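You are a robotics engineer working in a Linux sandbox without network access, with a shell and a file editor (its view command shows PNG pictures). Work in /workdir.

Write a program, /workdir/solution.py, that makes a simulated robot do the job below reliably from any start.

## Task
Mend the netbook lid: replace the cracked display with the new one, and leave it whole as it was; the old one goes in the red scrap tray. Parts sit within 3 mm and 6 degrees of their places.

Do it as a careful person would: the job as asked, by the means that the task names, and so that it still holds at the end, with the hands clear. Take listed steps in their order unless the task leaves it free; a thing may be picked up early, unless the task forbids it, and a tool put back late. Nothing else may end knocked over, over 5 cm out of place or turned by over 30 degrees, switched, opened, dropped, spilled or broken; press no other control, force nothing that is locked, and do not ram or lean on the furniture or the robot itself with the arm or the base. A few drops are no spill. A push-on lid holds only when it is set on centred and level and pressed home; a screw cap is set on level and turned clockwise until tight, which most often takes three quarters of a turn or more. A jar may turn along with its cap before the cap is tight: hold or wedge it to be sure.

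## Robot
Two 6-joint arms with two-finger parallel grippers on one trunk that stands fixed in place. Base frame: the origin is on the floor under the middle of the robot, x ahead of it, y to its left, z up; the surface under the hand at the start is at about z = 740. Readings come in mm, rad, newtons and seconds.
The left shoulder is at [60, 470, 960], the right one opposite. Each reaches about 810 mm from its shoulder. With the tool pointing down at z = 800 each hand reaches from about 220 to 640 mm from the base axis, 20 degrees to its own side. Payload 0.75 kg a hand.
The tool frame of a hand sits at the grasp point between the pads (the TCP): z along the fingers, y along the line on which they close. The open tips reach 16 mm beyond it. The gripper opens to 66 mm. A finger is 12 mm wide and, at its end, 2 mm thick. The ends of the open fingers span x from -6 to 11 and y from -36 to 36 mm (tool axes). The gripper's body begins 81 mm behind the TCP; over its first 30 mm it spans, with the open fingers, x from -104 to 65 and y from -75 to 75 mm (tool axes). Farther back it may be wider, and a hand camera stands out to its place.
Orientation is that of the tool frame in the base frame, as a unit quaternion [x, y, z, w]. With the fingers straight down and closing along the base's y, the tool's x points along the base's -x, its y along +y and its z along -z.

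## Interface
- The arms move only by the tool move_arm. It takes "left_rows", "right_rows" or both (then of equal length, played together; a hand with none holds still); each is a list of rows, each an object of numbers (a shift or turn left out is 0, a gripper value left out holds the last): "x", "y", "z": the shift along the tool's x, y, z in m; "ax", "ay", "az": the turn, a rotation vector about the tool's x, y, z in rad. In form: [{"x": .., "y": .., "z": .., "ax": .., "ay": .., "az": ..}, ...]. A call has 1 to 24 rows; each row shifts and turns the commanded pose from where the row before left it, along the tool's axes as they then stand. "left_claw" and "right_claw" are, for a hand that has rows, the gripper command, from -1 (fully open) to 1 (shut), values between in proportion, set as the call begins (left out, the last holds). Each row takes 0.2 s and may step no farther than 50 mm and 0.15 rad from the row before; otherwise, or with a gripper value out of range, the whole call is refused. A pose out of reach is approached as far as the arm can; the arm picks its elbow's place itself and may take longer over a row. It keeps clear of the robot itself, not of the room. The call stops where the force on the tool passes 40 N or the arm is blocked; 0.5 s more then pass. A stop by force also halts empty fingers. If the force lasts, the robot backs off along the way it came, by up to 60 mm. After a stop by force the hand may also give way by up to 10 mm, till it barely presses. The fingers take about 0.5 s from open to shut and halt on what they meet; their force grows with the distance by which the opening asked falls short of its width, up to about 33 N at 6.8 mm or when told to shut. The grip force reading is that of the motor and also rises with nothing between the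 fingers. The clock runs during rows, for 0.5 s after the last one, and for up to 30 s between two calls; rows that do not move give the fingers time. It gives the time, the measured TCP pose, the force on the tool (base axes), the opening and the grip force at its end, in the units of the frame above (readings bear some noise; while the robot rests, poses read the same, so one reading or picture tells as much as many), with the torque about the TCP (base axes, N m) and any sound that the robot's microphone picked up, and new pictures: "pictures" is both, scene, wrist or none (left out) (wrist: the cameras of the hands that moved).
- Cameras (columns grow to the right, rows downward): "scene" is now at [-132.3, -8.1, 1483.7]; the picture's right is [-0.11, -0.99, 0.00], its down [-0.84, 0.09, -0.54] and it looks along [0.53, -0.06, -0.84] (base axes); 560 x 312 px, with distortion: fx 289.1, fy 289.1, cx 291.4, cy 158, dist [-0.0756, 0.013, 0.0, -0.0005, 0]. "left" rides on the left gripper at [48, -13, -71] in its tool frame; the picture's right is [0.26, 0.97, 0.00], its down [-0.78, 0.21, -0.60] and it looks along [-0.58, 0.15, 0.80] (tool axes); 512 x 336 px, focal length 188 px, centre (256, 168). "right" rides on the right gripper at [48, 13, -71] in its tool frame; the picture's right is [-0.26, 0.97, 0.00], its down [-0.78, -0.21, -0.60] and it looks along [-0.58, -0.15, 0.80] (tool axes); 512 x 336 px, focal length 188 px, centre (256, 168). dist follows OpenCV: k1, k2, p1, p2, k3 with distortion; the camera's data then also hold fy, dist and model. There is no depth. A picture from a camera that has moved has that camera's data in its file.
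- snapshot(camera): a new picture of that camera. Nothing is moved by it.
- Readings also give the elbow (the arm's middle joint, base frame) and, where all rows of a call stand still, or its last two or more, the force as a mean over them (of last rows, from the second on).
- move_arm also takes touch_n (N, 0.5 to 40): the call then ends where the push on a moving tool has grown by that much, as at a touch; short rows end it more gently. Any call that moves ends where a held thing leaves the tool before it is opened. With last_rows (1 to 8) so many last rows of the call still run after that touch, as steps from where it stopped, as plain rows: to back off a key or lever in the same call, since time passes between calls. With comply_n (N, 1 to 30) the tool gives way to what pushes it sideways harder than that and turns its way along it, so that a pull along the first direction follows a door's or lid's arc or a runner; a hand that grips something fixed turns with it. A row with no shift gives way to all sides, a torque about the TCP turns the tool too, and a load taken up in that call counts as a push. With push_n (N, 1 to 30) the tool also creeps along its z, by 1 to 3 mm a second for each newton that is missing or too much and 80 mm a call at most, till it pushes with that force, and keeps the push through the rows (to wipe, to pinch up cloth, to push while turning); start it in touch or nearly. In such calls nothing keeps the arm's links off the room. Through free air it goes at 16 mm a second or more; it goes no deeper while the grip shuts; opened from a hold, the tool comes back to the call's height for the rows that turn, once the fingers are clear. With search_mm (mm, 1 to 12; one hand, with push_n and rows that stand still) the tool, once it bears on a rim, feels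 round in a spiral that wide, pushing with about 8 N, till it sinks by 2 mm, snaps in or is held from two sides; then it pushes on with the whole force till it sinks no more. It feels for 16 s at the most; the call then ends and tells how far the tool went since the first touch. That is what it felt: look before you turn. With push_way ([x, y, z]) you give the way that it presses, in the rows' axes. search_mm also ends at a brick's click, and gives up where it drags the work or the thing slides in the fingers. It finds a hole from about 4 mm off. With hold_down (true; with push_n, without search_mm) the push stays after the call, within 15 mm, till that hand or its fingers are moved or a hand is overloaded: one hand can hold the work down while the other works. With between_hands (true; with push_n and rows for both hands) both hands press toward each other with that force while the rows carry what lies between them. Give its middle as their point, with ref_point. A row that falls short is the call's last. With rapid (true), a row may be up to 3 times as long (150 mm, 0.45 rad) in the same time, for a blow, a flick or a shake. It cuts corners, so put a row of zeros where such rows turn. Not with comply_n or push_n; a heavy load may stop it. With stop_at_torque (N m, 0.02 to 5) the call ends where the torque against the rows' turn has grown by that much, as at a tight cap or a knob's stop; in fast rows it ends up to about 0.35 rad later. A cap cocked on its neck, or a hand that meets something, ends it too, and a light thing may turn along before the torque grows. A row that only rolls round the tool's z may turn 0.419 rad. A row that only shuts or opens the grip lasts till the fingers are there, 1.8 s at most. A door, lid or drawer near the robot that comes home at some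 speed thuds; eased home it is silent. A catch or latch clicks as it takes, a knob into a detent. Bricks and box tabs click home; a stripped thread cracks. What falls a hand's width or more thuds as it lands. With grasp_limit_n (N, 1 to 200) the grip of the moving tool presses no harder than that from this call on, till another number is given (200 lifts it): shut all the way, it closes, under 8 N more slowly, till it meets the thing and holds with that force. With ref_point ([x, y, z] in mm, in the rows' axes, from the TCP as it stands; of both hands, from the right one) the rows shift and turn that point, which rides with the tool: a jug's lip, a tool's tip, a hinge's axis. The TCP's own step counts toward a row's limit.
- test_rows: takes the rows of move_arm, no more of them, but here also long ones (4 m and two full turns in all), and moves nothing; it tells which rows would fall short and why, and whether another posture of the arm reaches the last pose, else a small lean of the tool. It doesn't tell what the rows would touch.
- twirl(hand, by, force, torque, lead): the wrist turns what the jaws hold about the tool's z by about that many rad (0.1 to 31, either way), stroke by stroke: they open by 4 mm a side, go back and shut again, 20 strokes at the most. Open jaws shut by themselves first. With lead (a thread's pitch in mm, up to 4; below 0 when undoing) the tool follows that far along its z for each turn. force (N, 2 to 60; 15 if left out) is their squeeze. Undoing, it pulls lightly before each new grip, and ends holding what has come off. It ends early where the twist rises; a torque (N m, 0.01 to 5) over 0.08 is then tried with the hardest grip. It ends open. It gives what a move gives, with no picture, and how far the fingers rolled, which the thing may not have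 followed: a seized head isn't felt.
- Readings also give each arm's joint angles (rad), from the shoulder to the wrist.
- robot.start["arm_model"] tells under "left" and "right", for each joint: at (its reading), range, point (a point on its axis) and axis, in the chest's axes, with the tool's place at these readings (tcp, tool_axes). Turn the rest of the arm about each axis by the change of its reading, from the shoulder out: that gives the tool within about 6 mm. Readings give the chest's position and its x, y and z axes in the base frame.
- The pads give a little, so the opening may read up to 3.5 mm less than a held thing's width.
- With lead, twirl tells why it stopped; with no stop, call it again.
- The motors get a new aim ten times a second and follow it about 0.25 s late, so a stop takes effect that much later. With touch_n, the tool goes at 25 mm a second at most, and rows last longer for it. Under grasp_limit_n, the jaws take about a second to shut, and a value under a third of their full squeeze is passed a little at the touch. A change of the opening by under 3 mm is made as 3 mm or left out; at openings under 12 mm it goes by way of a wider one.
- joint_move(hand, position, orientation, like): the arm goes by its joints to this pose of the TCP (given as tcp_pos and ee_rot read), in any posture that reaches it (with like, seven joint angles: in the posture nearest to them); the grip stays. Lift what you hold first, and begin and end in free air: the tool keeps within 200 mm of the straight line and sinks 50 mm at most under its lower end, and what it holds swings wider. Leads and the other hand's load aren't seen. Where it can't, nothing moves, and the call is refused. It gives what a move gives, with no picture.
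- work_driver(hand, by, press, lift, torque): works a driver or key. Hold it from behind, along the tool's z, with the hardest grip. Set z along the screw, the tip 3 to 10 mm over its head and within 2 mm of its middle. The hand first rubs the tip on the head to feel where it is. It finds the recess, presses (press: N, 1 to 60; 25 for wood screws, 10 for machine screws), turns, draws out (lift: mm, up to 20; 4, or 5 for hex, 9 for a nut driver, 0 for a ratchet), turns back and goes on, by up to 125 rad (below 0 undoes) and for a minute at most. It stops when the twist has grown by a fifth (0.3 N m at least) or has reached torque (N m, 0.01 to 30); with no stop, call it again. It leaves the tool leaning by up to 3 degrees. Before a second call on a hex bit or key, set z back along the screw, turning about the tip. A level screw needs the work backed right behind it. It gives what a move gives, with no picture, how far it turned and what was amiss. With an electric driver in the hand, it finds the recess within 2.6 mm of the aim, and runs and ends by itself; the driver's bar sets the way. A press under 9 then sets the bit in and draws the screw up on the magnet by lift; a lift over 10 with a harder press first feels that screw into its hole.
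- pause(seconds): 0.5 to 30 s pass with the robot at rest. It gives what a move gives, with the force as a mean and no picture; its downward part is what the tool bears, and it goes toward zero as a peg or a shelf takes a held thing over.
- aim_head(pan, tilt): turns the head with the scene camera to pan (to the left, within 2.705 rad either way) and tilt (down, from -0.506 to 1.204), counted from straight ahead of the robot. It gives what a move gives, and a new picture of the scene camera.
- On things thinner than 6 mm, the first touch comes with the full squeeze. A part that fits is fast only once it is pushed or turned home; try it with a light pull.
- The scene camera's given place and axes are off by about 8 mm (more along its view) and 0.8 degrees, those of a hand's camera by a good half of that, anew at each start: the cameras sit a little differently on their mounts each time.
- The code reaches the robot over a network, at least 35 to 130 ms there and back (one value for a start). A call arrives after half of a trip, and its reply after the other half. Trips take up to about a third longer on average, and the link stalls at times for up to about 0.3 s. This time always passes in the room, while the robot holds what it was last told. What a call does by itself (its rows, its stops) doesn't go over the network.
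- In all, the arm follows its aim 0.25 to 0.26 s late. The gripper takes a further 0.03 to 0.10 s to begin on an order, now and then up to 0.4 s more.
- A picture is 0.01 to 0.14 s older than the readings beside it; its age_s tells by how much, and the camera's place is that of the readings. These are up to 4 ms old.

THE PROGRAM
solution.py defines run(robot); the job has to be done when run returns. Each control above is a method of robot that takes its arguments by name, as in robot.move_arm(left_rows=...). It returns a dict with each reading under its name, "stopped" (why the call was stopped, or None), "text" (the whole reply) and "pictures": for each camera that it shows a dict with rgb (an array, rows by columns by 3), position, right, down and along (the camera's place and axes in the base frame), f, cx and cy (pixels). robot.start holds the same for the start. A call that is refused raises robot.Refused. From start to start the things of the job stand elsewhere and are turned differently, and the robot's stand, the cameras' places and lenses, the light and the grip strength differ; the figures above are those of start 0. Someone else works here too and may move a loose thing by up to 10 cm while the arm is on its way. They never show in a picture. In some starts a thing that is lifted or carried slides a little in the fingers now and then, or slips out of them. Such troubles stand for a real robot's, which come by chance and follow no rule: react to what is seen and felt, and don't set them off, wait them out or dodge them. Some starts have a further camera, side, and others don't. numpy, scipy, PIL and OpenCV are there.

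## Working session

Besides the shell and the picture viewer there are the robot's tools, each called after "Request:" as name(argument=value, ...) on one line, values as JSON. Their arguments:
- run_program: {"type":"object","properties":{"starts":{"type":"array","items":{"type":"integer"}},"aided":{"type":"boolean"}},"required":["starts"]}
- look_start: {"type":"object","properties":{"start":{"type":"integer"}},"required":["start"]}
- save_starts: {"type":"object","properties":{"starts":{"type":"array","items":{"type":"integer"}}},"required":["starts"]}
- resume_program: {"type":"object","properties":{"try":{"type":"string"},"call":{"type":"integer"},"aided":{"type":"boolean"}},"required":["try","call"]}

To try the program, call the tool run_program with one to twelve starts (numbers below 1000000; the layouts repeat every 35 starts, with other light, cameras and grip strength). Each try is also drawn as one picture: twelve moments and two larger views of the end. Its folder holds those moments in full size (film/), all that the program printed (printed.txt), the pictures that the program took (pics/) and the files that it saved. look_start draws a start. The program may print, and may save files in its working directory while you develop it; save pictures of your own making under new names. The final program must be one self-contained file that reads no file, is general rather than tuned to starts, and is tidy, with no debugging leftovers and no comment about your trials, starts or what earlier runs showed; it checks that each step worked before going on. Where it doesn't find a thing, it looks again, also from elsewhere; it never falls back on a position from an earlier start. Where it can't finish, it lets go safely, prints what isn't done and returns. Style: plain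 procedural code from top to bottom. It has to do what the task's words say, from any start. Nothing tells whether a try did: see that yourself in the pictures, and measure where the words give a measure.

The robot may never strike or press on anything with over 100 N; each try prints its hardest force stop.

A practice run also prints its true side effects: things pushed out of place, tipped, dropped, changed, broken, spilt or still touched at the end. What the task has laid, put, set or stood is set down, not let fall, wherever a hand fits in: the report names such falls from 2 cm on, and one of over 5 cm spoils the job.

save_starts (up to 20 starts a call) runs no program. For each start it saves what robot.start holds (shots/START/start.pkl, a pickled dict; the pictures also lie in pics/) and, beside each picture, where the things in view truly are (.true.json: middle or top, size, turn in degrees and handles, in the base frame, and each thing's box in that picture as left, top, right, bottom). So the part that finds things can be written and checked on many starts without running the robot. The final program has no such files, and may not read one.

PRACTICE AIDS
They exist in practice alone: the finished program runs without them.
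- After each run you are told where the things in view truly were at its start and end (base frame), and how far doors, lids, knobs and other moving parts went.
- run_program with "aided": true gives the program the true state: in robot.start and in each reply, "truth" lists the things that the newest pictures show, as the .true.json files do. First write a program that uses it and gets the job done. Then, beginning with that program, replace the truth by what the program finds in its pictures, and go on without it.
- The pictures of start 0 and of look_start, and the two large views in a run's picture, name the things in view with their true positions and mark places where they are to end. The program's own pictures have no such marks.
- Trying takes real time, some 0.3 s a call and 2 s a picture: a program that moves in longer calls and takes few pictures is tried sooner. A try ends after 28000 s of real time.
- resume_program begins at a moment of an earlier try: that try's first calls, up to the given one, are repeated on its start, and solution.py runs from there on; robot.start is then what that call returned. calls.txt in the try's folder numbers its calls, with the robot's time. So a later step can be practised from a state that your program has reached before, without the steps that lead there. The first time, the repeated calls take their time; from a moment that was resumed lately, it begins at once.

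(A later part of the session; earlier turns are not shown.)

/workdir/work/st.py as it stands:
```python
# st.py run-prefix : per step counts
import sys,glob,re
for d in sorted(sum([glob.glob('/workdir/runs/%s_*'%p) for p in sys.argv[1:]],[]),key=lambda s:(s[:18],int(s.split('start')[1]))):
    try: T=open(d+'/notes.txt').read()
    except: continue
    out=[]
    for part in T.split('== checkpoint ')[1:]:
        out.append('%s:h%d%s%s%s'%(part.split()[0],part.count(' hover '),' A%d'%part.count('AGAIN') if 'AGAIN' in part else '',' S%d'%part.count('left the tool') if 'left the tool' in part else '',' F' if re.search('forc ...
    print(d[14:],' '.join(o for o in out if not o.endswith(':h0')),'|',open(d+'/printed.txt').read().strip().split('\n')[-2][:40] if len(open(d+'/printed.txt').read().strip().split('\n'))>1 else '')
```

```bash
cd /workdir/work; cat src/80_handle.py
```

```text
# ---------------------------------------------------------------- taking, carrying and fitting

def carry_height(part):
    """Height of a carried part's underside: clear of the lid, and low enough for a slip to do no harm."""
    return 42.0 if part.shape is display_shape else 37.0 if part.large else 30.0


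def level_at(part, pose, yaw):
    return shift(*pose[:2, 3], carry_height(part) - part.box[4]) @ turn("z", yaw)


def carrying(part, start, goal, spin):
    """A part's poses on its way: up, round by spin degrees, and across in short legs."""
    yaws = yaw_of(goal) - np.linspace(spin, 0, int(abs(spin) / 45 + 0.9) + 1)
    way = goal[:3, 3] - start[:3, 3]
    legs = int(np.linalg.norm(way) / 110 + 0.9)
    return ([level_at(part, start, yaw) for yaw in yaws]
            + [level_at(part, shift(*way * (i + 1) / legs) @ start, yaw_of(goal)) for i in range(legs)])


def plan_grip(arms, part, start, goal, flips=(0,)):
    """The arm, the hand's pose on a part and the turn in degrees that suit best to take it to goal, or None.

    A hand flipped by 180 degrees has its camera on the part's far side.
    """
    options = []
    for arm in arms:
        distance = np.linalg.norm(goal[:2, 3] + arm.state[6:8] - arm.pivots[1][:2])
        for point, cost in part.grips:
            for flip in flips:
                for lean in range(-24 if part.large else 0, 31 if flip or part.large else 43, 6):
                    tip = np.add(point, (0, 0, 4.85 * abs(np.sin(np.radians(lean)))))
                    options.append((cost + abs(lean) + flip / 20 + distance / 50, arm, hand_at(tip, flip, lean)))
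    short = (yaw_of(goal) - yaw_of(start) + 180) % 360 - 180
    for cost, arm, hand in sorted(options, key=lambda option: option[0]):
        joints = joints_for(arm, start @ hand, 20)
        if joints is not None and joints_for(arm, goal @ hand, 20) is not None:
            for spin in (short, short - np.copysign(360, short)):
                poses = [pose @ hand for pose in [start, *carrying(part, start, goal, spin), goal]]
                if way_through(arm, poses, 50, joints, 14) is not None:
                    return SimpleNamespace(arm=arm, hand=hand, spin=spin, goal=goal, cost=cost)
    return None


def plan_stop(arms, part, goal):
    """Where no one grip takes a part to goal: the plan to set it down on the way, to be gripped anew."""
    here, yaw = part.pose[:3, 3], yaw_of(part.pose)
    height = 21 - part.box[4] if part.large else here[2] + 3
    stops = [(shift(*here[:2], height) @ turn("z", yaw + degrees), abs(degrees) / 30)
             for degrees in (30, -30, 60, -60, 90, -90, 135, -135, 180)]
    if part.large:
        stops += [(shift(*(here + (goal[:3, 3] - here) * share)[:2], height) @ turn("z", yaw_of(goal)), 10)
                  for share in (0.1, 0.2, 0.3, 0.45, 0.55, 0.7, 0.8, 0.9)]
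    else:
        stops += [(part.aside.copy(), -10)]
    plans = []
    for stop, cost in stops:
        onward = plan_grip(arms, part, stop, goal)
        plan = onward and plan_grip(arms, part, part.pose, stop, (0, 180))
        if plan:
            plans.append((plan.cost + onward.cost + cost, plan))
    if not plans:
        raise Unfinished("no hand can take the %s to its place" % part.name)
    return min(plans, key=lambda pair: pair[0])[1]


def opening(part):
    return part.width + (10 if part.width < 10 else 13)


def holding(arm):
    return abs(arm.gap - arm.part.width + 0.5) < 2.5


def check_resting(arm, kit, part, deviation):
    """Measure a part again from where the hand is."""
    fit = refit(kit, part, [look(arm, kit)], on_floor(part, part.pose), deviation)
    note('rest', part.name, '%.2f' % fit.share, fit.count, dg(offset(fit.pose, part.pose)), truth_of(part))  # dev
    if fit.share < (0.58 if part.large else 0.5):
        part.fast = False
        raise Again("the %s is not where it was" % part.name)
    if not part.fast:
        part.pose = fit.pose


def take(arm, kit, part, hand):
    """Close in on a part, looking at it on the way, and grip it."""
    travel(arm, shift(z=55) @ part.pose @ hand, gap=opening(part))
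    check_resting(arm, kit, part, spread((5, 5, 3), 2) if part.large else spread((4, 4, 0.5), (0.5, 0.5, 8)))
    settle(arm, shift(z=16) @ part.pose @ hand, 1.5)
    check_resting(arm, kit, part, spread(2, 0.7) if part.large else spread((2, 2, 0.5), (0.5, 0.5, 4)))
    pose = part.pose @ hand
    settle(arm, shift(z=12) @ pose, 1.0)
    arm.work = part
    if part.shape is display_shape:
        for depth in (1, 2.5, 4):
            move(arm, shift(z=-depth) @ pose, stride=4, free=False)
            if tool_pose(arm)[2, 3] < pose[2, 3] + 0.6:
                break
    else:
        settle(arm, pose, 1.0, stride=5, tries=5)
    note('at grip', dg(offset(tool_pose(arm), pose)))  # dev
    set_gap(arm, 0)
    tips = hand @ shift(*TIP)
    error = offset(inverse(part.pose) @ tool_pose(arm) @ shift(*TIP), tips)
    error[[1, 3, 5]] = 0                                     # the shut fingers centre and square the part
    arm.part, arm.pinch, part.fast = part, arm.gap, False
    arm.grip = shift(*TIP) @ inverse(nudged(tips, error))
    if not holding(arm):
        raise Again("the fingers missed the %s" % part.name)


def measure_held(arm, kit, helper=None):
    """Measure how the held part sits in the hand; a helper's camera watches its far end. Gives the views."""
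    part = arm.part
    if not holding(arm):
        raise Again("the %s slipped from the fingers" % part.name)
    views = [look(eye, kit) for eye in (arm, helper) if eye is not None]
    pads = tool_pose(arm) @ shift(3, 0, 12)
    if part.large:
        steady, slid = spread((0.7, 0.5, 0.7), (3, 1.5 if helper else 0.7, 0.7)), spread((5, 0.7, 3), (6, 6, 1.5))
    else:
        steady, slid = spread((0.8, 0.1, 0.6), (0.2, 2, 0.2)), spread((4, 0.1, 3), (0.2, 10, 0.2))
    fit = refit(kit, part, views, part.pose, steady, pads)
    if fit.merit < 0.8:
        other = refit(kit, part, views, part.pose, slid, pads)
        note('  wide %.2f steady %.2f' % (other.merit, fit.merit))  # dev
        fit = other if other.merit > fit.merit + 0.1 else fit
    note('held', part.name, '%.2f' % fit.share, fit.count, 'gap', arm.gap, 'change', dg(offset(fit.pose, part.pose)), 'pose', dg(offset(fit.pose, part.seat)), truth_of(part))  # dev
    if fit.share < 0.5:
        raise Again("the %s is not seen in the hand" % part.name)
    part.pose, arm.grip = fit.pose, inverse(tool_pose(arm)) @ fit.pose
    return views


def check_grip(arm):
    """A display that hangs down and pries the fingers apart is about to fall."""
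    droop = np.degrees(np.arcsin(abs(arm.grip[1, 2])))
    if arm.part.shape is display_shape and (droop > 6 or arm.gap > arm.pinch + 0.5):
        raise Again("the %s has slid in the fingers" % arm.part.name)


def move_part(arm, *poses, **options):
    move(arm, *[pose @ inverse(arm.grip) for pose in poses], **options)
    if not holding(arm):
        raise Again("the %s slipped from the fingers" % arm.part.name)


def settle_part(arm, pose, within):
    settle(arm, pose @ inverse(arm.grip), within, carry(arm.grip, corners(arm.part.box)), stride=6)


def carry_over(arm, kit, goal, spin):
    """Lift the held part and carry it till it hangs over goal."""
    part = arm.part
    start = yaw_of(part.pose)
    rise = carry_height(part) - carry(part.pose, corners(part.box))[:, 2].min()
    move_part(arm, shift(z=max(rise, 12)) @ part.pose, stride=4, free=False)
    measure_held(arm, kit)
    check_grip(arm)
    spin -= (yaw_of(part.pose) - start + 180) % 360 - 180
    poses = carrying(part, part.pose, goal, spin)
    high = carry(part.pose, corners(part.box))[:, 2].min() > carry_height(part) - 8
    for pose in poses[1:] if high else poses:
        move_part(arm, pose, stride=14)
        measure_held(arm, kit)
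        check_grip(arm)


def let_go(arm):
    """Open the fingers and draw them back upward."""
    part = arm.part
    relax(arm)
    arm.part = None
    set_gap(arm, max(opening(part) - 2, arm.gap + 6))
    move(arm, shift(z=30) @ tool_pose(arm), stride=6, free=False)


def set_down(arm, goal):
    """Set the held part down at goal, or on whatever lies there."""
    settle_part(arm, shift(z=22 if arm.part.large else 8) @ goal, 2.0)
    move_part(arm, shift(z=4) @ goal, stride=4, free=False)
    touch_down(arm)
    note('down', dg(offset(arm.part.pose, goal)), arm.force)  # dev
    let_go(arm)


def fetch(arms, kit, part, goal):
    """Take a part with the hand that suits best, and carry it over goal; gives that arm."""
    for _ in range(3):
        if not part.fast:
            find(arms, kit, part)
        plan = plan_grip(arms, part, part.pose, goal) or plan_stop(arms, part, goal)
        note('plan', part.name, plan.arm.side, tip_of(plan.hand), plan.hand[:3, 2], 'flip' * int(plan.hand[0, 0] > 0), 'spin %.0f' % plan.spin, '' if plan.goal is goal else 'STOP %s' % plan.goal[:2, 3].round())  # dev
        bring(arms, plan.arm)
        take(plan.arm, kit, part, plan.hand)
        carry_over(plan.arm, kit, plan.goal, plan.spin)
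        if plan.goal is goal:
            return plan.arm
        set_down(plan.arm, plan.goal)
    raise Again("the %s is hard to reach" % part.name)


def seated(part):
    """Whether a part lies in its guides. One that clicks home stands a little proud till then."""
    error = carry(part.pose, corners(part.box)) - carry(part.seat, corners(part.box))
    level, proud = np.linalg.norm(error[:, :2], axis=1).max(), error[:, 2].max()
    note('misfit', round(level, 1), round(proud, 1))  # dev
    return level < (2.3 if part.large else 3.5) and proud < (2.7 if part.shape is display_shape else 4.5)


def hover(arm, kit, helper=None):
    """Hold the part right over its guides."""
    part = arm.part
    settle_part(arm, shift(z=part.entry + (14 if part.large else 4)) @ part.seat, 1.5)
    if any(view.lost for view in measure_held(arm, kit, helper)):
        raise Again("the lid is not where it was")
    check_grip(arm)
    settle_part(arm, shift(z=part.entry + (3.5 if part.large else 2)) @ part.seat, 0.9 if part.large else 0.7)
    note('hover', dg(offset(part.pose, part.seat)))  # dev


def lay_in(arm, kit, helper):
    """Lower a large part into its guides, while the other hand's camera watches its far end."""
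    part = arm.part
    watching = reaching(helper, np.array([-30, -arm.sign * 165, 95]), -helper.sign * 80)
    if watching is None:
        helper = None
    else:
        helper.parked = False
        travel(helper, watching, gap=FULL_GAP)
    for _ in range(4):
        hover(arm, kit, helper)
        for _ in range(2):
            move_part(arm, part.seat, stride=2.5, free=False, push=3)
            note('lowered', dg(offset(part.pose, part.seat)), arm.force, part.clicked)  # dev
            measure_held(arm, kit, helper)
            if part.clicked or seated(part):
                return
            if misfit(part.pose, part.seat, corners(part.box))[0] > 1.2:
                break
        move_part(arm, shift(z=part.entry + 8) @ part.pose, stride=4, free=False)
    raise Again("the %s does not go into its guides" % part.name)


def over_seat(part):
    return part.pose[2, 3] - part.seat[2, 3]


def push_on(arm, kit):
    """Lower a small part onto its socket or post, feeling for it where it meets the rim, and push till it clicks."""
    part = arm.part
    for _ in range(3):
        hover(arm, kit)
        for height in sorted({max(part.entry - 8, 0), 0}, reverse=True):
            if over_seat(part) > height:
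                move_part(arm, shift(z=height) @ part.seat, stride=2.5, free=False, push=2)
                note('lowered', height, dg(offset(part.pose, part.seat)), arm.force, part.clicked)  # dev
            if over_seat(part) > height + 2.3 and not part.clicked:
                feel_in(arm)
                note('felt', dg(offset(part.pose, part.seat)), arm.force, part.clicked)  # dev
            if over_seat(part) > height + 3:
                break
        for push in (12, 17, 22, 28):
            if over_seat(part) < 3 and not part.clicked:
                move_part(arm, shift(z=-over_seat(part)) @ part.pose, stride=2, free=False, push=push)
                note('pressed', push, dg(offset(part.pose, part.seat)), arm.force, part.clicked)  # dev
        if part.clicked or over_seat(part) < 3:
            return
        move_part(arm, shift(z=part.entry + 6 - over_seat(part)) @ part.pose, stride=4, free=False)
    raise Again("the %s does not go on" % part.name)


def press_resting(arms, kit, part):
    """Push a part home with shut fingertips: the bezel on both side bars at once, a small part in its middle."""
    if part.large:
        spots = [(arm, (-3, arm.sign * 122.4, BEZEL[5] + 1), -arm.sign * 80) for arm in arms]
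    else:
        spots = [(nearest(arms, part.seat[:3, 3]), part.seat[:3, 3] + (0, 0, 1), 0)]
        bring(arms, spots[0][0])
    poses = []
    for arm, point, yaw in spots:
        pose = reaching(arm, np.array(point), yaw, 15)
        if pose is None:
            raise Unfinished("the %s hand cannot press the %s" % (arm.side, part.name))
        pose = shift(z=tip_of(pose)[2] - carry(pose, TIP_CORNERS)[:, 2].min()) @ pose
        arm.work, arm.parked = part, False
        travel(arm, shift(z=30) @ pose, gap=FULL_GAP / 2)
        look(arm, kit)
        set_gap(arm, 0)
        settle(arm, shift(z=7) @ pose, 1.5)
        poses.append((arm, pose))
    for push in (6, 12, 18, 24) if part.large else (10, 16, 22, 28):
        for arm, pose in poses:
            if not part.clicked:
                move(arm, pose, stride=3, free=False, push=push)
                note('pushed', arm.side, push, tip_of(tool_pose(arm)), arm.force, part.clicked)  # dev
    for arm, pose in poses:
        relax(arm)
        move(arm, shift(z=30) @ pose, stride=8, free=False)
        set_gap(arm, FULL_GAP)


def check_seat(arms, kit, part):
    """Look with the hands that are near whether a part lies at its seat."""
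    views = [look(arm, kit) for arm in arms if not arm.parked]
    fit = refit(kit, part, views, part.seat, spread(2, 1))
    part.pose = fit.pose
    note('final', part.name, '%.2f' % fit.share, dg(offset(part.pose, part.seat)), part.clicked, truth_of(part))  # dev
    if fit.share < 0.5 or not seated(part):
        raise Again("the %s does not lie at its seat" % part.name)


# ---------------------------------------------------------------- the steps of the job

def take_off(arms, kit, part):
    """Take a part off the lid and set it down aside."""
    arm = fetch(arms, kit, part, part.aside)
    set_down(arm, part.aside)
    check_resting(arm, kit, part, part.freedom / 3)


def in_tray(kit, part):
    inside = carry(inverse(kit["tray"].pose) @ part.pose, corners(part.box))
    note('in tray', inside.round(1).tolist())  # dev
    return (np.abs(inside[:, :2]) < (TRAY[1], TRAY[3])).all() and inside[:, 2].max() < TRAY[4] + 9


def scrap(arms, kit, part):
    """Lay the old display in the scrap tray."""
    tray = kit["tray"]
    if not part.fast:
        find(arms, kit, part)
    find(arms, kit, tray)
    if in_tray(kit, part):
        return
    arm = fetch(arms, kit, part, tray.pose @ IN_TRAY)
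    check_resting(arm, kit, tray, tray.freedom / 3)
    set_down(arm, tray.pose @ IN_TRAY)
    check_resting(arm, kit, part, part.freedom / 3)
    if not in_tray(kit, part):
        raise Again("the old display does not lie in the tray")


def put_in(arms, kit, part):
    """Fetch a part and fit it in its seat. All but the display have to click."""
    part.clicked = False
    arm = fetch(arms, kit, part, part.seat)
    if part.large:
        lay_in(arm, kit, next(other for other in arms if other is not arm))
    else:
        push_on(arm, kit)
    let_go(arm)
    check_seat(arms, kit, part)
    if part.shape is not display_shape and not part.clicked:
        press_resting(arms, kit, part)
        if not part.clicked:
            raise Again("the %s has not clicked home" % part.name)
    part.pose, part.fast = part.seat, True


def recover(arms):
    """Empty the hands without a fall and lift them clear. A large part is set down where it hangs."""
    for arm in arms:
        part = arm.part
        if part is not None:
            if holding(arm) and not part.large and not part.clicked:
                yaw = yaw_of(part.pose)
                way = [level_at(part, pose, yaw) @ inverse(arm.grip) for pose in (part.pose, part.aside)]
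                if way_through(arm, [tool_pose(arm), *way], 50, arm.joints, 5) is not None:
                    move(arm, *way, stride=6, free=False)
            if arm.gap > 2.5:
                touch_down(arm)
            let_go(arm)
        if not arm.parked:
            relax(arm)
            move(arm, raised(tool_pose(arm), CLEAR_HEIGHT), stride=8, free=False)


def carry_out(arms, kit, step, part):
    """Do a step, and begin it anew where something goes wrong."""
    for _ in range(8):
        try:
            return step(arms, kit, part)
        except (Again, arms[0].robot.Refused) as trouble:
            print("Trying again:", trouble)
            note('AGAIN', trouble)  # dev
        recover(arms)
        follow_lid(arms, kit)
    raise Unfinished("too many tries went wrong")


STEPS = (
    (take_off, "left cover"), (take_off, "right cover"), (take_off, "bezel"), (take_off, "plug"),
    (scrap, "old display"),
    (put_in, "new display"), (put_in, "plug"), (put_in, "bezel"), (put_in, "left cover"), (put_in, "right cover"))


def run(robot):
    robot = Spy(robot)  # dev
    arms = [new_arm(robot, side) for side in ("left", "right")]
    kit = new_kit()
    to_do = list(STEPS)
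    DEV.kit = kit  # dev
    if RESUME: arms, kit = restore(robot, '/workdir/runs/%s/cp_%d.pkl' % RESUME); to_do = to_do[RESUME[1]:]  # dev
    troubles = Unfinished, Again, robot.Refused
    try:
        take_bearings(arms, kit)
        while to_do:
            checkpoint(str(10 - len(to_do)), arms, kit)  # dev
            step, name = to_do[0]
            carry_out(arms, kit, step, kit[name])
            to_do.pop(0)
        print("The new display is in, and the lid is whole again.")
    except troubles as trouble:
        print("Stopped:", trouble)
        print("Not done:", ", ".join("%s the %s" % (step.__name__.replace("_", " "), name) for step, name in to_do))
    try:
        recover(arms)
        for arm in arms:
            park(arm)
    except troubles as trouble:
        print("The hands may not be clear:", trouble)
    flush()  # dev
```

Request:
run_program(starts=[9], aided=true)

```text
start 9: the program ran to its end; ended at 644 s after 439 calls; force stops 0; side effects: none; picture: runs/026_start9/film.png
truly, at the start (base frame, mm): new display middle [439.0, -439.0, 759.0], turned 138.0 degrees; black bezel middle [493.0, -100.0, 764.0], turned -90.0 degrees; grey hinge cover middle [396.0, -8.0, 764.0], turned -90.0 degrees; grey hinge cover middle [396.0, -192.0, 764.0], turned -90.0 degrees; cracked display middle [497.0, -100.0, 760.0], turned -90.0 degrees; lid scrap top [386.0, 200.0, 749.0], turned -90.0 degrees; red scrap tray middle [386.0, 200.0, 756.0], turned -90.0 degrees; blue kit board middle [458.0, -100.0, 746.0], turned -90.0 degrees; netbook lid middle [493.0, -100.0, 757.0], turned -90.0 degrees; lid leaflet middle [750.0, -106.0, 873.0], turned -88.0 degrees
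truly, at the end (base frame, mm): new display middle [497.0, -100.0, 760.0], turned -90.0 degrees; black bezel middle [493.0, -100.0, 764.0], turned -90.0 degrees; grey hinge cover middle [396.0, -8.0, 764.0], turned -90.0 degrees; grey hinge cover middle [396.0, -192.0, 764.0], turned -90.0 degrees; cracked display middle [389.0, 195.0, 755.0], turned -90.0 degrees; lid scrap top [386.0, 200.0, 749.0], turned -90.0 degrees; red scrap tray middle [386.0, 200.0, 756.0], turned -90.0 degrees; blue kit board middle [458.0, -100.0, 746.0], turned -90.0 degrees; netbook lid middle [493.0, -100.0, 757.0], turned -90.0 degrees
Trying again: the new display has slid in the fingers
The new display is in, and the lid is whole again.
```

Request:
run_program(starts=[50,31,45,37,19,34], aided=true)

```text
start 50: the program ran to its end; ended at 803 s after 533 calls; force stops 0; side effects: none; picture: runs/027_start50/film.png
truly, at the start (base frame, mm): new display middle [423.0, -436.0, 759.0], turned -179.0 degrees; black bezel middle [543.0, -150.0, 764.0], turned -90.0 degrees; grey hinge cover middle [446.0, -58.0, 764.0], turned -90.0 degrees; grey hinge cover middle [446.0, -242.0, 764.0], turned -90.0 degrees; cracked display middle [547.0, -150.0, 760.0], turned -90.0 degrees; lid scrap top [436.0, 150.0, 749.0], turned -90.0 degrees; red scrap tray middle [436.0, 150.0, 756.0], turned -90.0 degrees; blue kit board middle [508.0, -150.0, 746.0], turned -90.0 degrees; netbook lid middle [543.0, -150.0, 757.0], turned -90.0 degrees
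truly, at the end (base frame, mm): new display middle [547.0, -150.0, 760.0], turned -90.0 degrees; black bezel middle [543.0, -150.0, 764.0], turned -90.0 degrees; grey hinge cover middle [446.0, -58.0, 764.0], turned -90.0 degrees; grey hinge cover middle [446.0, -242.0, 764.0], turned -90.0 degrees; cracked display middle [435.0, 149.0, 755.0], turned -90.0 degrees; lid scrap top [436.0, 150.0, 749.0], turned -90.0 degrees; red scrap tray middle [436.0, 150.0, 756.0], turned -90.0 degrees; blue kit board middle [508.0, -150.0, 746.0], turned -90.0 degrees; netbook lid middle [543.0, -150.0, 757.0], turned -90.0 degrees
Trying again: the bezel does not go into its guides
The new display is in, and the lid is whole again.

start 31: the program ran to its end; ended at 644 s after 434 calls; force stops 0; side effects: none; picture: runs/027_start31/film.png
truly, at the start (base frame, mm): new display middle [423.0, -475.0, 759.0], turned -4.0 degrees; black bezel middle [493.0, -100.0, 764.0], turned -90.0 degrees; grey hinge cover middle [396.0, -8.0, 764.0], turned -90.0 degrees; grey hinge cover middle [396.0, -192.0, 764.0], turned -90.0 degrees; cracked display middle [497.0, -100.0, 760.0], turned -90.0 degrees; lid scrap top [386.0, 200.0, 749.0], turned -90.0 degrees; red scrap tray middle [386.0, 200.0, 756.0], turned -90.0 degrees; blue kit board middle [458.0, -100.0, 746.0], turned -90.0 degrees; netbook lid middle [493.0, -100.0, 757.0], turned -90.0 degrees; lid leaflet middle [738.0, -100.0, 873.0], turned -90.0 degrees
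truly, at the end (base frame, mm): new display middle [497.0, -100.0, 760.0], turned -90.0 degrees; black bezel middle [493.0, -100.0, 764.0], turned -90.0 degrees; grey hinge cover middle [396.0, -8.0, 764.0], turned -90.0 degrees; grey hinge cover middle [396.0, -192.0, 764.0], turned -90.0 degrees; cracked display middle [389.0, 202.0, 755.0], turned -89.0 degrees; lid scrap top [386.0, 202.0, 749.0], turned -90.0 degrees; red scrap tray middle [386.0, 202.0, 756.0], turned -90.0 degrees; blue kit board middle [458.0, -100.0, 746.0], turned -90.0 degrees; netbook lid middle [493.0, -100.0, 757.0], turned -90.0 degrees
The new display is in, and the lid is whole again.

start 45: the program ran to its end; ended at 715 s after 473 calls; force stops 0; side effects: none; picture: runs/027_start45/film.png
truly, at the start (base frame, mm): new display middle [399.0, -214.0, 757.0], turned 178.0 degrees; black bezel middle [493.0, 100.0, 764.0], turned -90.0 degrees; grey hinge cover middle [396.0, 192.0, 764.0], turned -90.0 degrees; grey hinge cover middle [396.0, 8.0, 764.0], turned -90.0 degrees; cracked display middle [497.0, 100.0, 760.0], turned -90.0 degrees; lid scrap top [386.0, 400.0, 749.0], turned -90.0 degrees; red scrap tray middle [386.0, 400.0, 756.0], turned -90.0 degrees; netbook lid middle [493.0, 100.0, 757.0], turned -90.0 degrees; blue kit board middle [458.0, 100.0, 746.0], turned -90.0 degrees; lid leaflet middle [750.0, 99.0, 873.0], turned -89.0 degrees; grey tray middle [738.0, 475.0, 760.0], turned -90.0 degrees
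truly, at the end (base frame, mm): new display middle [497.0, 100.0, 760.0], turned -90.0 degrees; black bezel middle [493.0, 100.0, 764.0], turned -90.0 degrees; grey hinge cover middle [396.0, 192.0, 764.0], turned -90.0 degrees; grey hinge cover middle [396.0, 8.0, 764.0], turned -90.0 degrees; cracked display middle [385.0, 402.0, 755.0], turned -90.0 degrees; lid scrap top [386.0, 402.0, 749.0], turned -90.0 degrees; red scrap tray middle [386.0, 402.0, 756.0], turned -90.0 degrees; blue kit board middle [458.0, 100.0, 746.0], turned -90.0 degrees; netbook lid middle [493.0, 100.0, 757.0], turned -90.0 degrees
Trying again: the new display has slid in the fingers
The new display is in, and the lid is whole again.

start 37: the program ran to its end; ended at 563 s after 380 calls; force stops 0; side effects: none; picture: runs/027_start37/film.png
truly, at the start (base frame, mm): new display middle [415.0, -220.0, 757.0], turned 178.0 degrees; black bezel middle [493.0, 100.0, 764.0], turned -90.0 degrees; grey hinge cover middle [396.0, 192.0, 764.0], turned -90.0 degrees; grey hinge cover middle [396.0, 8.0, 764.0], turned -90.0 degrees; cracked display middle [497.0, 100.0, 760.0], turned -90.0 degrees; lid scrap top [386.0, 400.0, 749.0], turned -90.0 degrees; red scrap tray middle [386.0, 400.0, 756.0], turned -90.0 degrees; blue kit board middle [458.0, 100.0, 746.0], turned -90.0 degrees; netbook lid middle [493.0, 100.0, 757.0], turned -90.0 degrees; grey tray middle [738.0, 475.0, 760.0], turned -90.0 degrees; yellow cloth middle [746.0, 497.0, 763.0], its own corners [[767.0, 385.0, 745.0], [777.0, 500.0, 745.0], [667.0, 572.0, 745.0], [801.0, 464.0, 745.0]], 21% lying open; lid leaflet middle [744.0, 88.0, 873.0], turned -91.0 degrees
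truly, at the end (base frame, mm): new display middle [497.0, 100.0, 760.0], turned -90.0 degrees; black bezel middle [493.0, 100.0, 764.0], turned -90.0 degrees; grey hinge cover middle [396.0, 192.0, 764.0], turned -90.0 degrees; grey hinge cover middle [396.0, 8.0, 764.0], turned -90.0 degrees; cracked display middle [388.0, 400.0, 755.0], turned -90.0 degrees; lid scrap top [386.0, 401.0, 749.0], turned -90.0 degrees; red scrap tray middle [386.0, 401.0, 756.0], turned -90.0 degrees; blue kit board middle [458.0, 100.0, 746.0], turned -90.0 degrees; netbook lid middle [493.0, 100.0, 757.0], turned -90.0 degrees
The new display is in, and the lid is whole again.

start 19: the program ran to its end; ended at 607 s after 401 calls; force stops 0; side effects: none; picture: runs/027_start19/film.png
truly, at the start (base frame, mm): new display middle [396.0, -399.0, 759.0], turned -110.0 degrees; black bezel middle [493.0, -50.0, 764.0], turned -90.0 degrees; grey hinge cover middle [396.0, 42.0, 764.0], turned -90.0 degrees; grey hinge cover middle [396.0, -142.0, 764.0], turned -90.0 degrees; cracked display middle [497.0, -50.0, 760.0], turned -90.0 degrees; lid scrap top [386.0, 250.0, 749.0], turned -90.0 degrees; red scrap tray middle [386.0, 250.0, 756.0], turned -90.0 degrees; blue kit board middle [458.0, -50.0, 746.0], turned -90.0 degrees; netbook lid middle [493.0, -50.0, 757.0], turned -90.0 degrees
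truly, at the end (base frame, mm): new display middle [497.0, -50.0, 760.0], turned -90.0 degrees; black bezel middle [493.0, -50.0, 764.0], turned -90.0 degrees; grey hinge cover middle [395.0, 42.0, 764.0], turned -90.0 degrees; grey hinge cover middle [396.0, -142.0, 764.0], turned -90.0 degrees; cracked display middle [390.0, 252.0, 755.0], turned -90.0 degrees; lid scrap top [386.0, 252.0, 749.0], turned -90.0 degrees; red scrap tray middle [386.0, 252.0, 756.0], turned -90.0 degrees; blue kit board middle [458.0, -50.0, 746.0], turned -90.0 degrees
Trying again: the fingers missed the left cover
The new display is in, and the lid is whole again.

start 34: the program ran to its end; ended at 635 s after 391 calls; force stops 0; side effects: none; picture: runs/027_start34/film.png
truly, at the start (base frame, mm): new display middle [476.0, -242.0, 758.0], turned -152.0 degrees; black bezel middle [493.0, 50.0, 764.0], turned -90.0 degrees; grey hinge cover middle [396.0, 142.0, 764.0], turned -90.0 degrees; grey hinge cover middle [396.0, -42.0, 764.0], turned -90.0 degrees; cracked display middle [497.0, 50.0, 760.0], turned -90.0 degrees; lid scrap top [386.0, 350.0, 749.0], turned -90.0 degrees; blue kit board middle [458.0, 50.0, 746.0], turned -90.0 degrees; netbook lid middle [493.0, 50.0, 757.0], turned -90.0 degrees; red scrap tray middle [386.0, 350.0, 756.0], turned -90.0 degrees; lid leaflet middle [745.0, 25.0, 873.0], turned -91.0 degrees
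truly, at the end (base frame, mm): new display middle [497.0, 50.0, 760.0], turned -90.0 degrees; black bezel middle [493.0, 50.0, 764.0], turned -90.0 degrees; grey hinge cover middle [396.0, 142.0, 764.0], turned -88.0 degrees; grey hinge cover middle [396.0, -42.0, 764.0], turned -90.0 degrees; cracked display middle [387.0, 349.0, 755.0], turned -90.0 degrees; lid scrap top [386.0, 350.0, 749.0], turned -90.0 degrees; red scrap tray middle [386.0, 350.0, 756.0], turned -90.0 degrees
The new display is in, and the lid is whole again.
```

View /workdir/runs/026_start9/film.png

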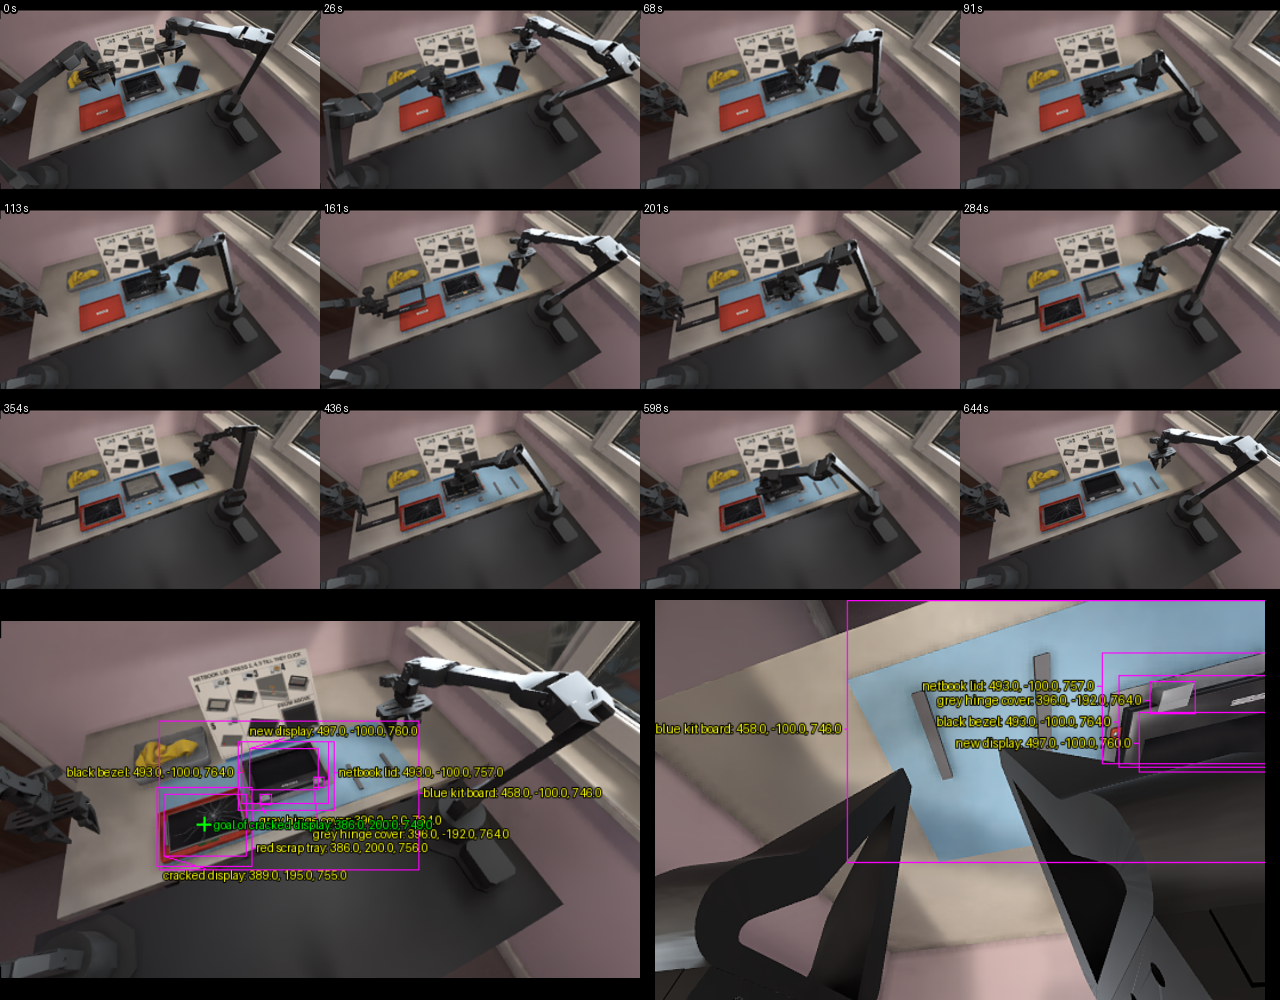

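```bash
cd /workdir/work; cat nv.py | head -20; python3 st.py 027 2>&1 | tail -20; grep -n "checkpoint\|AGAIN" ../runs/027_start50/notes.txt
```

```text
# nv.py run from to [skip-regex] : compact notes
import sys,re
run,a,b=sys.argv[1],int(sys.argv[2]),int(sys.argv[3]); skip=sys.argv[4] if len(sys.argv)>4 else None
n=0
for l in open('/workdir/runs/%s/notes.txt'%run):
    m=re.search(r'#(\d+)|call (\d+)',l)
    if m: n=int(m.group(1) or m.group(2))
    if a<=n<=b and not re.search(r'correct . 0(\.\d+)? \[0\. 0\. 0|green|in tray',l) and not (skip and re.search(skip,l)):
        l=re.sub(r'-?\d+\.\d*',lambda m:('%.1f'%float(m.group()) if abs(float(m.group()))>=1 or 'share' in l or not re.match(r'0\.\d\d$',m.group()) else m.group()[1:]),l)
        print(re.sub(r' +',' ',l).replace('-0.0','0').replace('.0 ',' ').replace('[ ','[').replace('; the commanded pose is now the measured one','').strip()[:190])
027_start19 5:h1 6:h1 7:h1 8:h1 A1 9:h1 | Trying again: the fingers missed the lef
027_start31 5:h1 6:h1 7:h1 8:h1 9:h1 | 
027_start34 5:h1 6:h1 7:h1 8:h1 9:h1 | 
027_start37 5:h1 6:h1 7:h1 8:h1 9:h1 | 
027_start45 5:h1 A1 6:h1 7:h1 8:h1 9:h1 | Trying again: the new display has slid i
027_start50 2:h0 F 5:h1 6:h1 7:h5 A1 8:h1 9:h1 | Trying again: the bezel does not go into
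9:== checkpoint 0 call 42 t 77.5
20:== checkpoint 1 call 65 t 109.0
30:== checkpoint 2 call 90 t 141.2
55:== checkpoint 3 call 156 t 238.2
65:== checkpoint 4 call 179 t 272.2
95:== checkpoint 5 call 238 t 370.5
126:== checkpoint 6 call 282 t 435.6
142:== checkpoint 7 call 310 t 476.0
194:#404 AGAIN the bezel does not go into its guides
213:== checkpoint 8 call 472 t 713.6
233:== checkpoint 9 call 499 t 755.2
```

```bash
cd /workdir/work; grep -n "checkpoint\|AGAIN" ../runs/027_start19/notes.txt; grep -n "checkpoint\|AGAIN" ../runs/027_start34/notes.txt; tail -25 ../runs/027_start34/notes.txt | cut -c1-220
```

```text
8:== checkpoint 0 call 42 t 74.6
18:== checkpoint 1 call 65 t 105.6
28:== checkpoint 2 call 88 t 139.0
43:== checkpoint 3 call 121 t 187.5
54:== checkpoint 4 call 147 t 225.0
71:== checkpoint 5 call 183 t 275.7
97:== checkpoint 6 call 224 t 335.6
114:== checkpoint 7 call 253 t 376.6
138:== checkpoint 8 call 317 t 473.1
145:#330 AGAIN the fingers missed the left cover
162:== checkpoint 9 call 366 t 554.7
7:== checkpoint 0 call 42 t 74.0
18:== checkpoint 1 call 63 t 102.5
28:== checkpoint 2 call 87 t 137.7
43:== checkpoint 3 call 122 t 189.6
53:== checkpoint 4 call 146 t 224.1
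71:== checkpoint 5 call 181 t 274.8
116:== checkpoint 6 call 229 t 357.2
132:== checkpoint 7 call 255 t 396.1
156:== checkpoint 8 call 320 t 492.3
178:== checkpoint 9 call 356 t 579.2
#351 pressed 12 [ 0.32  0.43  1.44  0.33 -0.11  2.84] [-3.3  6.  26. ] False
   #352  HEARD snap
#352 pressed 17 [ 0.42  0.61  0.54  0.27 -0.05  3.24] [-2.1  5.6 32.5] True
#356 final left cover 0.96 [ 0.63  0.49 -0.29 -0.11  0.01  0.42] True T(-97 92 19 yaw 2 tilt 0)
#356 misfit 0.9 -0.3
== checkpoint 9 call 356 t 579.2
#360 search right cover 1.00/29
#360 found right cover [-161.45  -79.3    17.02] 1.00 yaw 0.2 tilt 0.0 T(-157 -79 9 yaw 0 tilt 0)
#360 plan right cover right [ -1.7   0.  -10.5] [ 0.  0. -1.]  spin -0 
#363 rest right cover 1.00 35 [ 0.07 -0.02  0.03 -0.   -0.02  0.37] T(-157 -79 9 yaw 0 tilt 0)
#365 rest right cover 0.96 46 [ 0.25  0.25  0.04 -0.   -0.   -0.5 ] T(-157 -79 9 yaw 0 tilt 0)
#368 at grip [-0.67 -0.47 -0.48 -0.03 -0.03  0.17]
#371   wide 0.86 steady 0.63
#371 held right cover 0.86 30 gap 29.0 change [ 0.76 -0.    0.71  0.01  2.11 -0.02] pose [-58.02  12.68  19.36  -0.12   1.95  -0.01] T(-157 -80 39 yaw 0 tilt 1)
#373 held right cover 0.86 31 gap 29.0 change [-0.21 -0.    0.16  0.   -0.07 -0.01] pose [-0.18 -0.9  18.5  -0.28  0.01  0.12] T(-99 -93 39 yaw 0 tilt 2)
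#375   wide 0.78 steady 0.76
#375 held right cover 0.76 26 gap 29.0 change [ 0.14 -0.    0.18  0.01 -0.76 -0.01] pose [ 0.98  0.49 19.2   0.08 -0.95  0.09] T(-98 -91 39 yaw 0 tilt 2)
#379 hover [-0.62  0.39 17.36 -0.12  0.08  0.05]
#380 lowered 6.5 [ 1.23 -0.6   5.    0.21 -0.15 -0.14] [-1.8 -1.8  2.5] False
#381 lowered 0 [ 1.3   0.02  0.51 -0.03 -0.27 -0.06] [-3.9 -5.9  4.4] False
#382 pressed 12 [ 1.31 -0.06 -0.07 -0.06 -0.31 -0.02] [-2.5 -2.6 15.8] False
   #383  HEARD snap
#383 pressed 17 [ 1.32 -0.43 -0.68  0.   -0.31 -0.08] [-1.4 -1.4 20.3] True
#387 final right cover 0.93 [ 0.12 -0.58  0.54  0.   -0.19 -0.07] True T(-97 -92 19 yaw 0 tilt 0)
#387 misfit 0.6 0.6
```

```bash
cd /workdir/work; python3 nv.py 027_start50 310 472; echo; python3 nv.py 027_start19 317 345; echo; python3 nv.py 027_start34 336 352
```

```text
#310 final plug 1 [-0.3 0.1 .25 .08 0 -0.2] True T(-74 0 16 yaw -1 tilt 0)
#310 misfit 0.4 0.3
== checkpoint 7 call 310 t 476.0
#314 search bezel .88/203
#314 found bezel [-0.3 585.6 -20.2] .88 yaw -0.5 tilt 0.5 T(4 584 0 yaw 0 tilt 0)
#314 plan bezel left [-3 122.4 17.8] [0.1 0 -1.0] spin 0 STOP [0 176.0]
#317 rest bezel 1 126 [-1.9 .43 -1.6 .34 .31 .06] T(4 584 0 yaw 0 tilt 0)
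#319 rest bezel 1 145 [.31 -0.7 -0.2 .07 -0.1 0] T(4 584 0 yaw 0 tilt 0)
#321 at grip [.61 .03 -0.1 .24 -0.2 0 ]
#324 held bezel .98 106 gap 19.8 change [-0.3 .36 -1.4 0.6 0 -0.2] pose [-2.8 585.9 19.9 .41 0.3 -0.3 ] T(3 584 44 yaw 0 tilt 0)
#326 held bezel .98 107 gap 19.8 change [.11 .02 -0.2 .05 0 0 ] pose [-1.6 483.8 21.9 .06 .01 -0.2] T(3 482 46 yaw 0 tilt 1)
#328 held bezel .95 105 gap 19.8 change [.12 .02 -0.1 .03 .16 .06] pose [-0.7 381.2 20 0.4 .34 .32] T(2 380 43 yaw 0 tilt 1)
#330 held bezel .97 106 gap 19.8 change [.21 -0.1 .07 -0.1 -0.1 .02] pose [.06 280 22 .49 0 -0.1 ] T(2 279 45 yaw 0 tilt 0)
#332 held bezel .88 96 gap 19.8 change [.05 0 -0.1 0 .05 .01] pose [.91 178.5 20.5 .41 0 .21] T(1 178 43 yaw 0 tilt 0)
#340 down [2.5 -1.3 0.4 -0.5 -0.6 -0.3] [-6.8 4.3 4.3]
#346 search bezel .86/196
#346 found bezel [2.1 174.4 4.8 ] .87 yaw -0.8 tilt 1.4 T(3 174 25 yaw 0 tilt 2)
#346 plan bezel right [-3 -122.4 18.8] [.31 0 -0.9] spin 1
#349 rest bezel .82 146 [4.4 -0.7 -2.8 .69 -0.2 .05] T(3 174 25 yaw 0 tilt 2)
#352 rest bezel .77 114 [1.3 0 .58 -0.3 -0.7 .33] T(3 174 25 yaw 0 tilt 2)
#356 at grip [0 -0.2 1.1 -0.2 -0.1 .16]
#359 wide .75 steady .75
#359 held bezel .75 79 gap 19.8 change [.04 -0.9 -3.5 -1.4 .28 -0.1 ] pose [7.6 173 19 -1.1 .76 -0.3] T(3 174 45 yaw 0 tilt 2)
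#361 wide .77 steady .78
#361 held bezel .78 82 gap 19.8 change [.24 .02 .59 .29 .03 -0.1] pose [2.5 85.8 22 .24 .33 .02] T(-2 86 47 yaw 0 tilt 2)
#363 held bezel .88 92 gap 19.8 change [.39 -0.2 -0.4 -0.3 -0.1 -0.1 ] pose [.13 .78 24.1 .12 -0.2 -0.3] T(-5 1 50 yaw 0 tilt 2)
#369 wide .64 steady .67
#369 held bezel .68 207 gap 19.8 change [-1.6 .65 5.7 2.3 .97 0.5 ] pose [-1 1 24.9 2.6 .86 .35] T(-4 1 45 yaw 0 tilt 2)
#372 hover [.22 -0.7 8.2 -0.2 0 -0.1]
#373 lowered [1.9 -0.7 .81 0.2 -0.3 -0.5] [0 0.5 4.8] False
#375 wide .71 steady .74
#375 held bezel .74 192 gap 19.8 change [.81 -0.2 -2.9 -1.2 -0.6 -0.3 ] pose [2.5 -1.3 -2 -1 -0.9 -0.7] T(-3 0 22 yaw 0 tilt 1)
#375 misfit 4.5 1.8
#379 wide .68 steady .69
#379 held bezel .70 218 gap 19.8 change [-0.7 .12 3.6 1.7 .65 0.3 ] pose [-0.6 .76 22.6 1.9 .49 .17] T(-5 1 44 yaw 0 tilt 2)
#381 hover [-0.1 -0.5 8.7 .03 -0.1 -0.1]
#382 lowered [1.4 -1.2 .61 0.2 -0.2 -0.4] [0.1 -1.4 4.3] False
#384 wide .72 steady .73
#384 held bezel .73 234 gap 19.8 change [.11 -0.1 -0.1 .15 .77 -0.4] pose [1.5 -1.8 .78 .35 .56 -0.8] T(-3 0 23 yaw -1 tilt 1)
#384 misfit 4.7 2.5
#389 wide .67 steady .67
#389 held bezel .67 217 gap 19.8 change [-0.2 .24 1.5 0.6 -0.6 .17] pose [-1.1 .55 20.9 .67 -0.8 .38] T(-5 2 42 yaw 0 tilt 1)
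#391 hover [-0.3 -0.1 7.9 -0.1 0.1 -0.2]
#392 lowered [0.8 -1 .38 .27 -0.3 -0.1] [1.3 0.4 3.1] False
#394 wide .82 steady .78
#394 held bezel .78 199 gap 19.8 change [1.7 -0.2 -3.1 -1.4 -0.6 -0.6] pose [2.4 -1.4 -2.7 -1.2 -0.9 -0.7] T(-4 0 21 yaw 0 tilt 1)
#394 misfit 4.3 1.5
#398 wide .70 steady .68
#398 held bezel .69 215 gap 19.8 change [-1.8 .34 4 1.7 -0.2 .84] pose [-1.9 .82 23.1 1.8 -0.2 .95] T(-6 1 43 yaw 1 tilt 1)
#400 hover [-0.6 -0.1 8.3 .01 0 .11]
#401 lowered [1.8 -0.8 1.1 -0.1 -0.3 -0.3] [1 -1.8 6.6] False
#403 wide .85 steady .75
#403 held bezel .75 255 gap 19.8 change [.27 -0.1 -0.6 -0.2 .21 -0.2 ] pose [2 -1 .58 -0.3 -0.1 -0.5] T(-2 1 22 yaw -1 tilt 1)
#403 misfit 3.6 1.4
#404 AGAIN the bezel does not go into its guides
#422 search bezel .98/177
#422 found bezel [-0.4 .08 -0.1] .98 yaw 0 tilt 0.1 T(0 0 21 yaw 0 tilt 0)
#422 plan bezel right [-3 -122.4 17.3] [0 0 -1.0] spin -0
#424 rest bezel .81 132 [-0.1 .06 1 .08 .13 .17] T(0 0 21 yaw 0 tilt 0)
#427 rest bezel .94 149 [0 -0.2 0 -0.4 .23 -0.1] T(0 0 21 yaw 0 tilt 0)
#429 at grip [-0.5 .16 -1.4 -0.1 .11 -0.4]
#432 held bezel .96 107 gap 19.8 change [-0.3 -0.3 -1.8 -0.8 -0.2 0.2 ] pose [-0.3 -0.2 20.1 -1.1 .38 .02] T(0 1 42 yaw 0 tilt 0)
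#434 held bezel .95 106 gap 19.8 change [-0.1 -0.2 -1.2 -0.5 .13 .04] pose [-0.9 -0.8 18.7 -0.6 .39 -0.4 ] T(-1 0 41 yaw 0 tilt 1)
#438 held bezel .85 275 gap 19.8 change [-0.2 0.6 3.6 1.6 -0.1 .12] pose [.55 .63 23.6 1.4 -0.3 -0.1] T(1 1 43 yaw 0 tilt 1)
#445 hover [-0.8 -0.6 7.2 -0.1 .03 0 ]
#446 lowered [-0.6 -0.1 1.4 .33 -0.1 .19] [-3.8 -1.6 6.7] False
#448 held bezel .86 301 gap 19.8 change [.55 -0.1 -0.5 -0.2 .12 -0.3] pose [.01 -0.3 .91 0.1 0 -0.1] T(0 0 21 yaw 0 tilt 0)
#448 misfit 0.6 1.1
#453 final bezel .91 [0.1 .37 -0.1 .36 -0.3 -0.1] False T(0 0 21 yaw 0 tilt 0)
#453 misfit 0.5 1.4
#465 pushed left 6 [-4.2 122 28.3] [1.5 -1.6 9.5] False
#466 HEARD snap
#466 pushed right 6 [-3.3 -122.1 25.9] [1.1 -0.8 13 ] True
== checkpoint 8 call 472 t 713.6

== checkpoint 8 call 317 t 473.1
#322 search left cover .81/21 .81/21 .62/16 .50/12 .80/12 .84/26 .56/18 .54/13 .62/15
#322 found left cover [-168.5 75.8 33.6] .84 yaw -0.7 tilt 0.2 T(-156 78 9 yaw 0 tilt 0)
#322 plan left cover left [-1.7 0 -10.5] [0 0 -1.0] spin 1
#324 rest left cover .76 25 [-0.6 -0.4 0 0 0 -0.4] T(-156 78 9 yaw 0 tilt 0)
#327 rest left cover .50 21 [1.2 -1.1 .01 0 0 .48] T(-156 78 9 yaw 0 tilt 0)
#329 at grip [.13 .37 .27 .06 -0.1 .03]
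#330 AGAIN the fingers missed the left cover
#341 search left cover .63/19 1.0/26 .70/16 .46/11 .87/13 .63/19 .58/14 .62/20 .45/15
#341 found left cover [-160.6 78.6 17.0] 1 yaw -0.7 tilt 0 T(-156 78 9 yaw 0 tilt 0)
#341 plan left cover left [-1.7 0 -10.5] [0 0 -1.0] spin 1
#344 rest left cover .88 29 [-0.1 .02 0 0 .03 .01] T(-156 78 9 yaw 0 tilt 0)

#337 wide .86 steady .74
#337 held left cover .86 30 gap 29 change [-0.6 .01 1.7 0 3.1 0 ] pose [-0.3 -0.3 21.2 -0.2 2.9 .27] T(-98 91 39 yaw 1 tilt 1)
#339 held left cover .88 30 gap 29 change [-0.1 0 .06 0 .12 .01] pose [-0.6 -1.2 19.6 -0.1 .22 -0.3] T(-98 90 38 yaw 0 tilt 3)
#344 hover [.22 .39 15.7 -0.1 -0.1 0]
#345 lowered 6.5 [.81 .13 14.3 -0.1 -0.4 .18] [-3.7 4.5 17.5] False
#347 stopped in row 2 (left hand): it sank and bears again, or is held from two sides
#347 felt [-0.6 .75 4.2 -0.1 -0.8 -0.5] [2.1 -0.5 1.9] False
#348 lowered 0 [-0.4 0.1 3 .05 0 -0.4 ] [-5.8 4.9 11.6] False
#350 felt [0 .13 1.6 .38 -0.1 2.8] [-4 5.8 5.1] False
#351 pressed 12 [.32 .43 1.4 .33 -0.1 2.8] [-3.3 6 26 ] False
#352 HEARD snap
#352 pressed 17 [.42 .61 .54 .27 -0.1 3.2] [-2.1 5.6 32.5] True
```

```bash
cd /workdir/runs; grep -h "Trying again\|Stopped" */printed.txt | sed 's/[0-9.-]\+//g' | sort | uniq -c | sort -rn; ls -d */ | wc -l; grep -l "slipped" */printed.txt; grep -h "leaves\|left the tool\|slip" 02*/notes.txt | cut -c1-150 | head -30
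```

```text
      4 Trying again: the bezel does not go into its guides
      3 Trying again: the new display has slid in the fingers
      2 Trying again: the new display does not lie at its seat
      1 Trying again: the plug is not where it was
      1 Trying again: the lid is not where it was
      1 Trying again: the fingers missed the left cover
      1 Trying again: the bezel slipped from the fingers
      1 Trying again: the bezel does not lie at its seat
      1 Stopped: the left arm cannot reach [    ]
61
020_start2/printed.txt
021_start2/printed.txt
021_start6/printed.txt
021_start7/printed.txt
021_start9/printed.txt
025_start15/printed.txt
   #287 stopped in row 9 (left hand): the held thing left the tool; the commanded pose is now the measured one 
AGAIN the bezel slipped from the fingers
   #191 stopped in row 6 (right hand): the held thing left the tool; the commanded pose is now the measured one 
FAILED the new display slipped from the fingers
   #307 stopped in row 5 (right hand): the held thing left the tool; the commanded pose is now the measured one 
AGAIN the new display slipped from the fingers
   #193 stopped in row 8 (right hand): the held thing left the tool; the commanded pose is now the measured one 
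AGAIN the new display slipped from the fingers
   #158 stopped in row 6 (left hand): the held thing left the tool; the commanded pose is now the measured one 
AGAIN the old display slipped from the fingers
   #226 stopped in row 9 (right hand): the held thing left the tool; the commanded pose is now the measured one 
AGAIN the new display slipped from the fingers
   #354 stopped in row 8 (right hand): the held thing left the tool; the commanded pose is now the measured one 
#354 AGAIN the bezel slipped from the fingers
```

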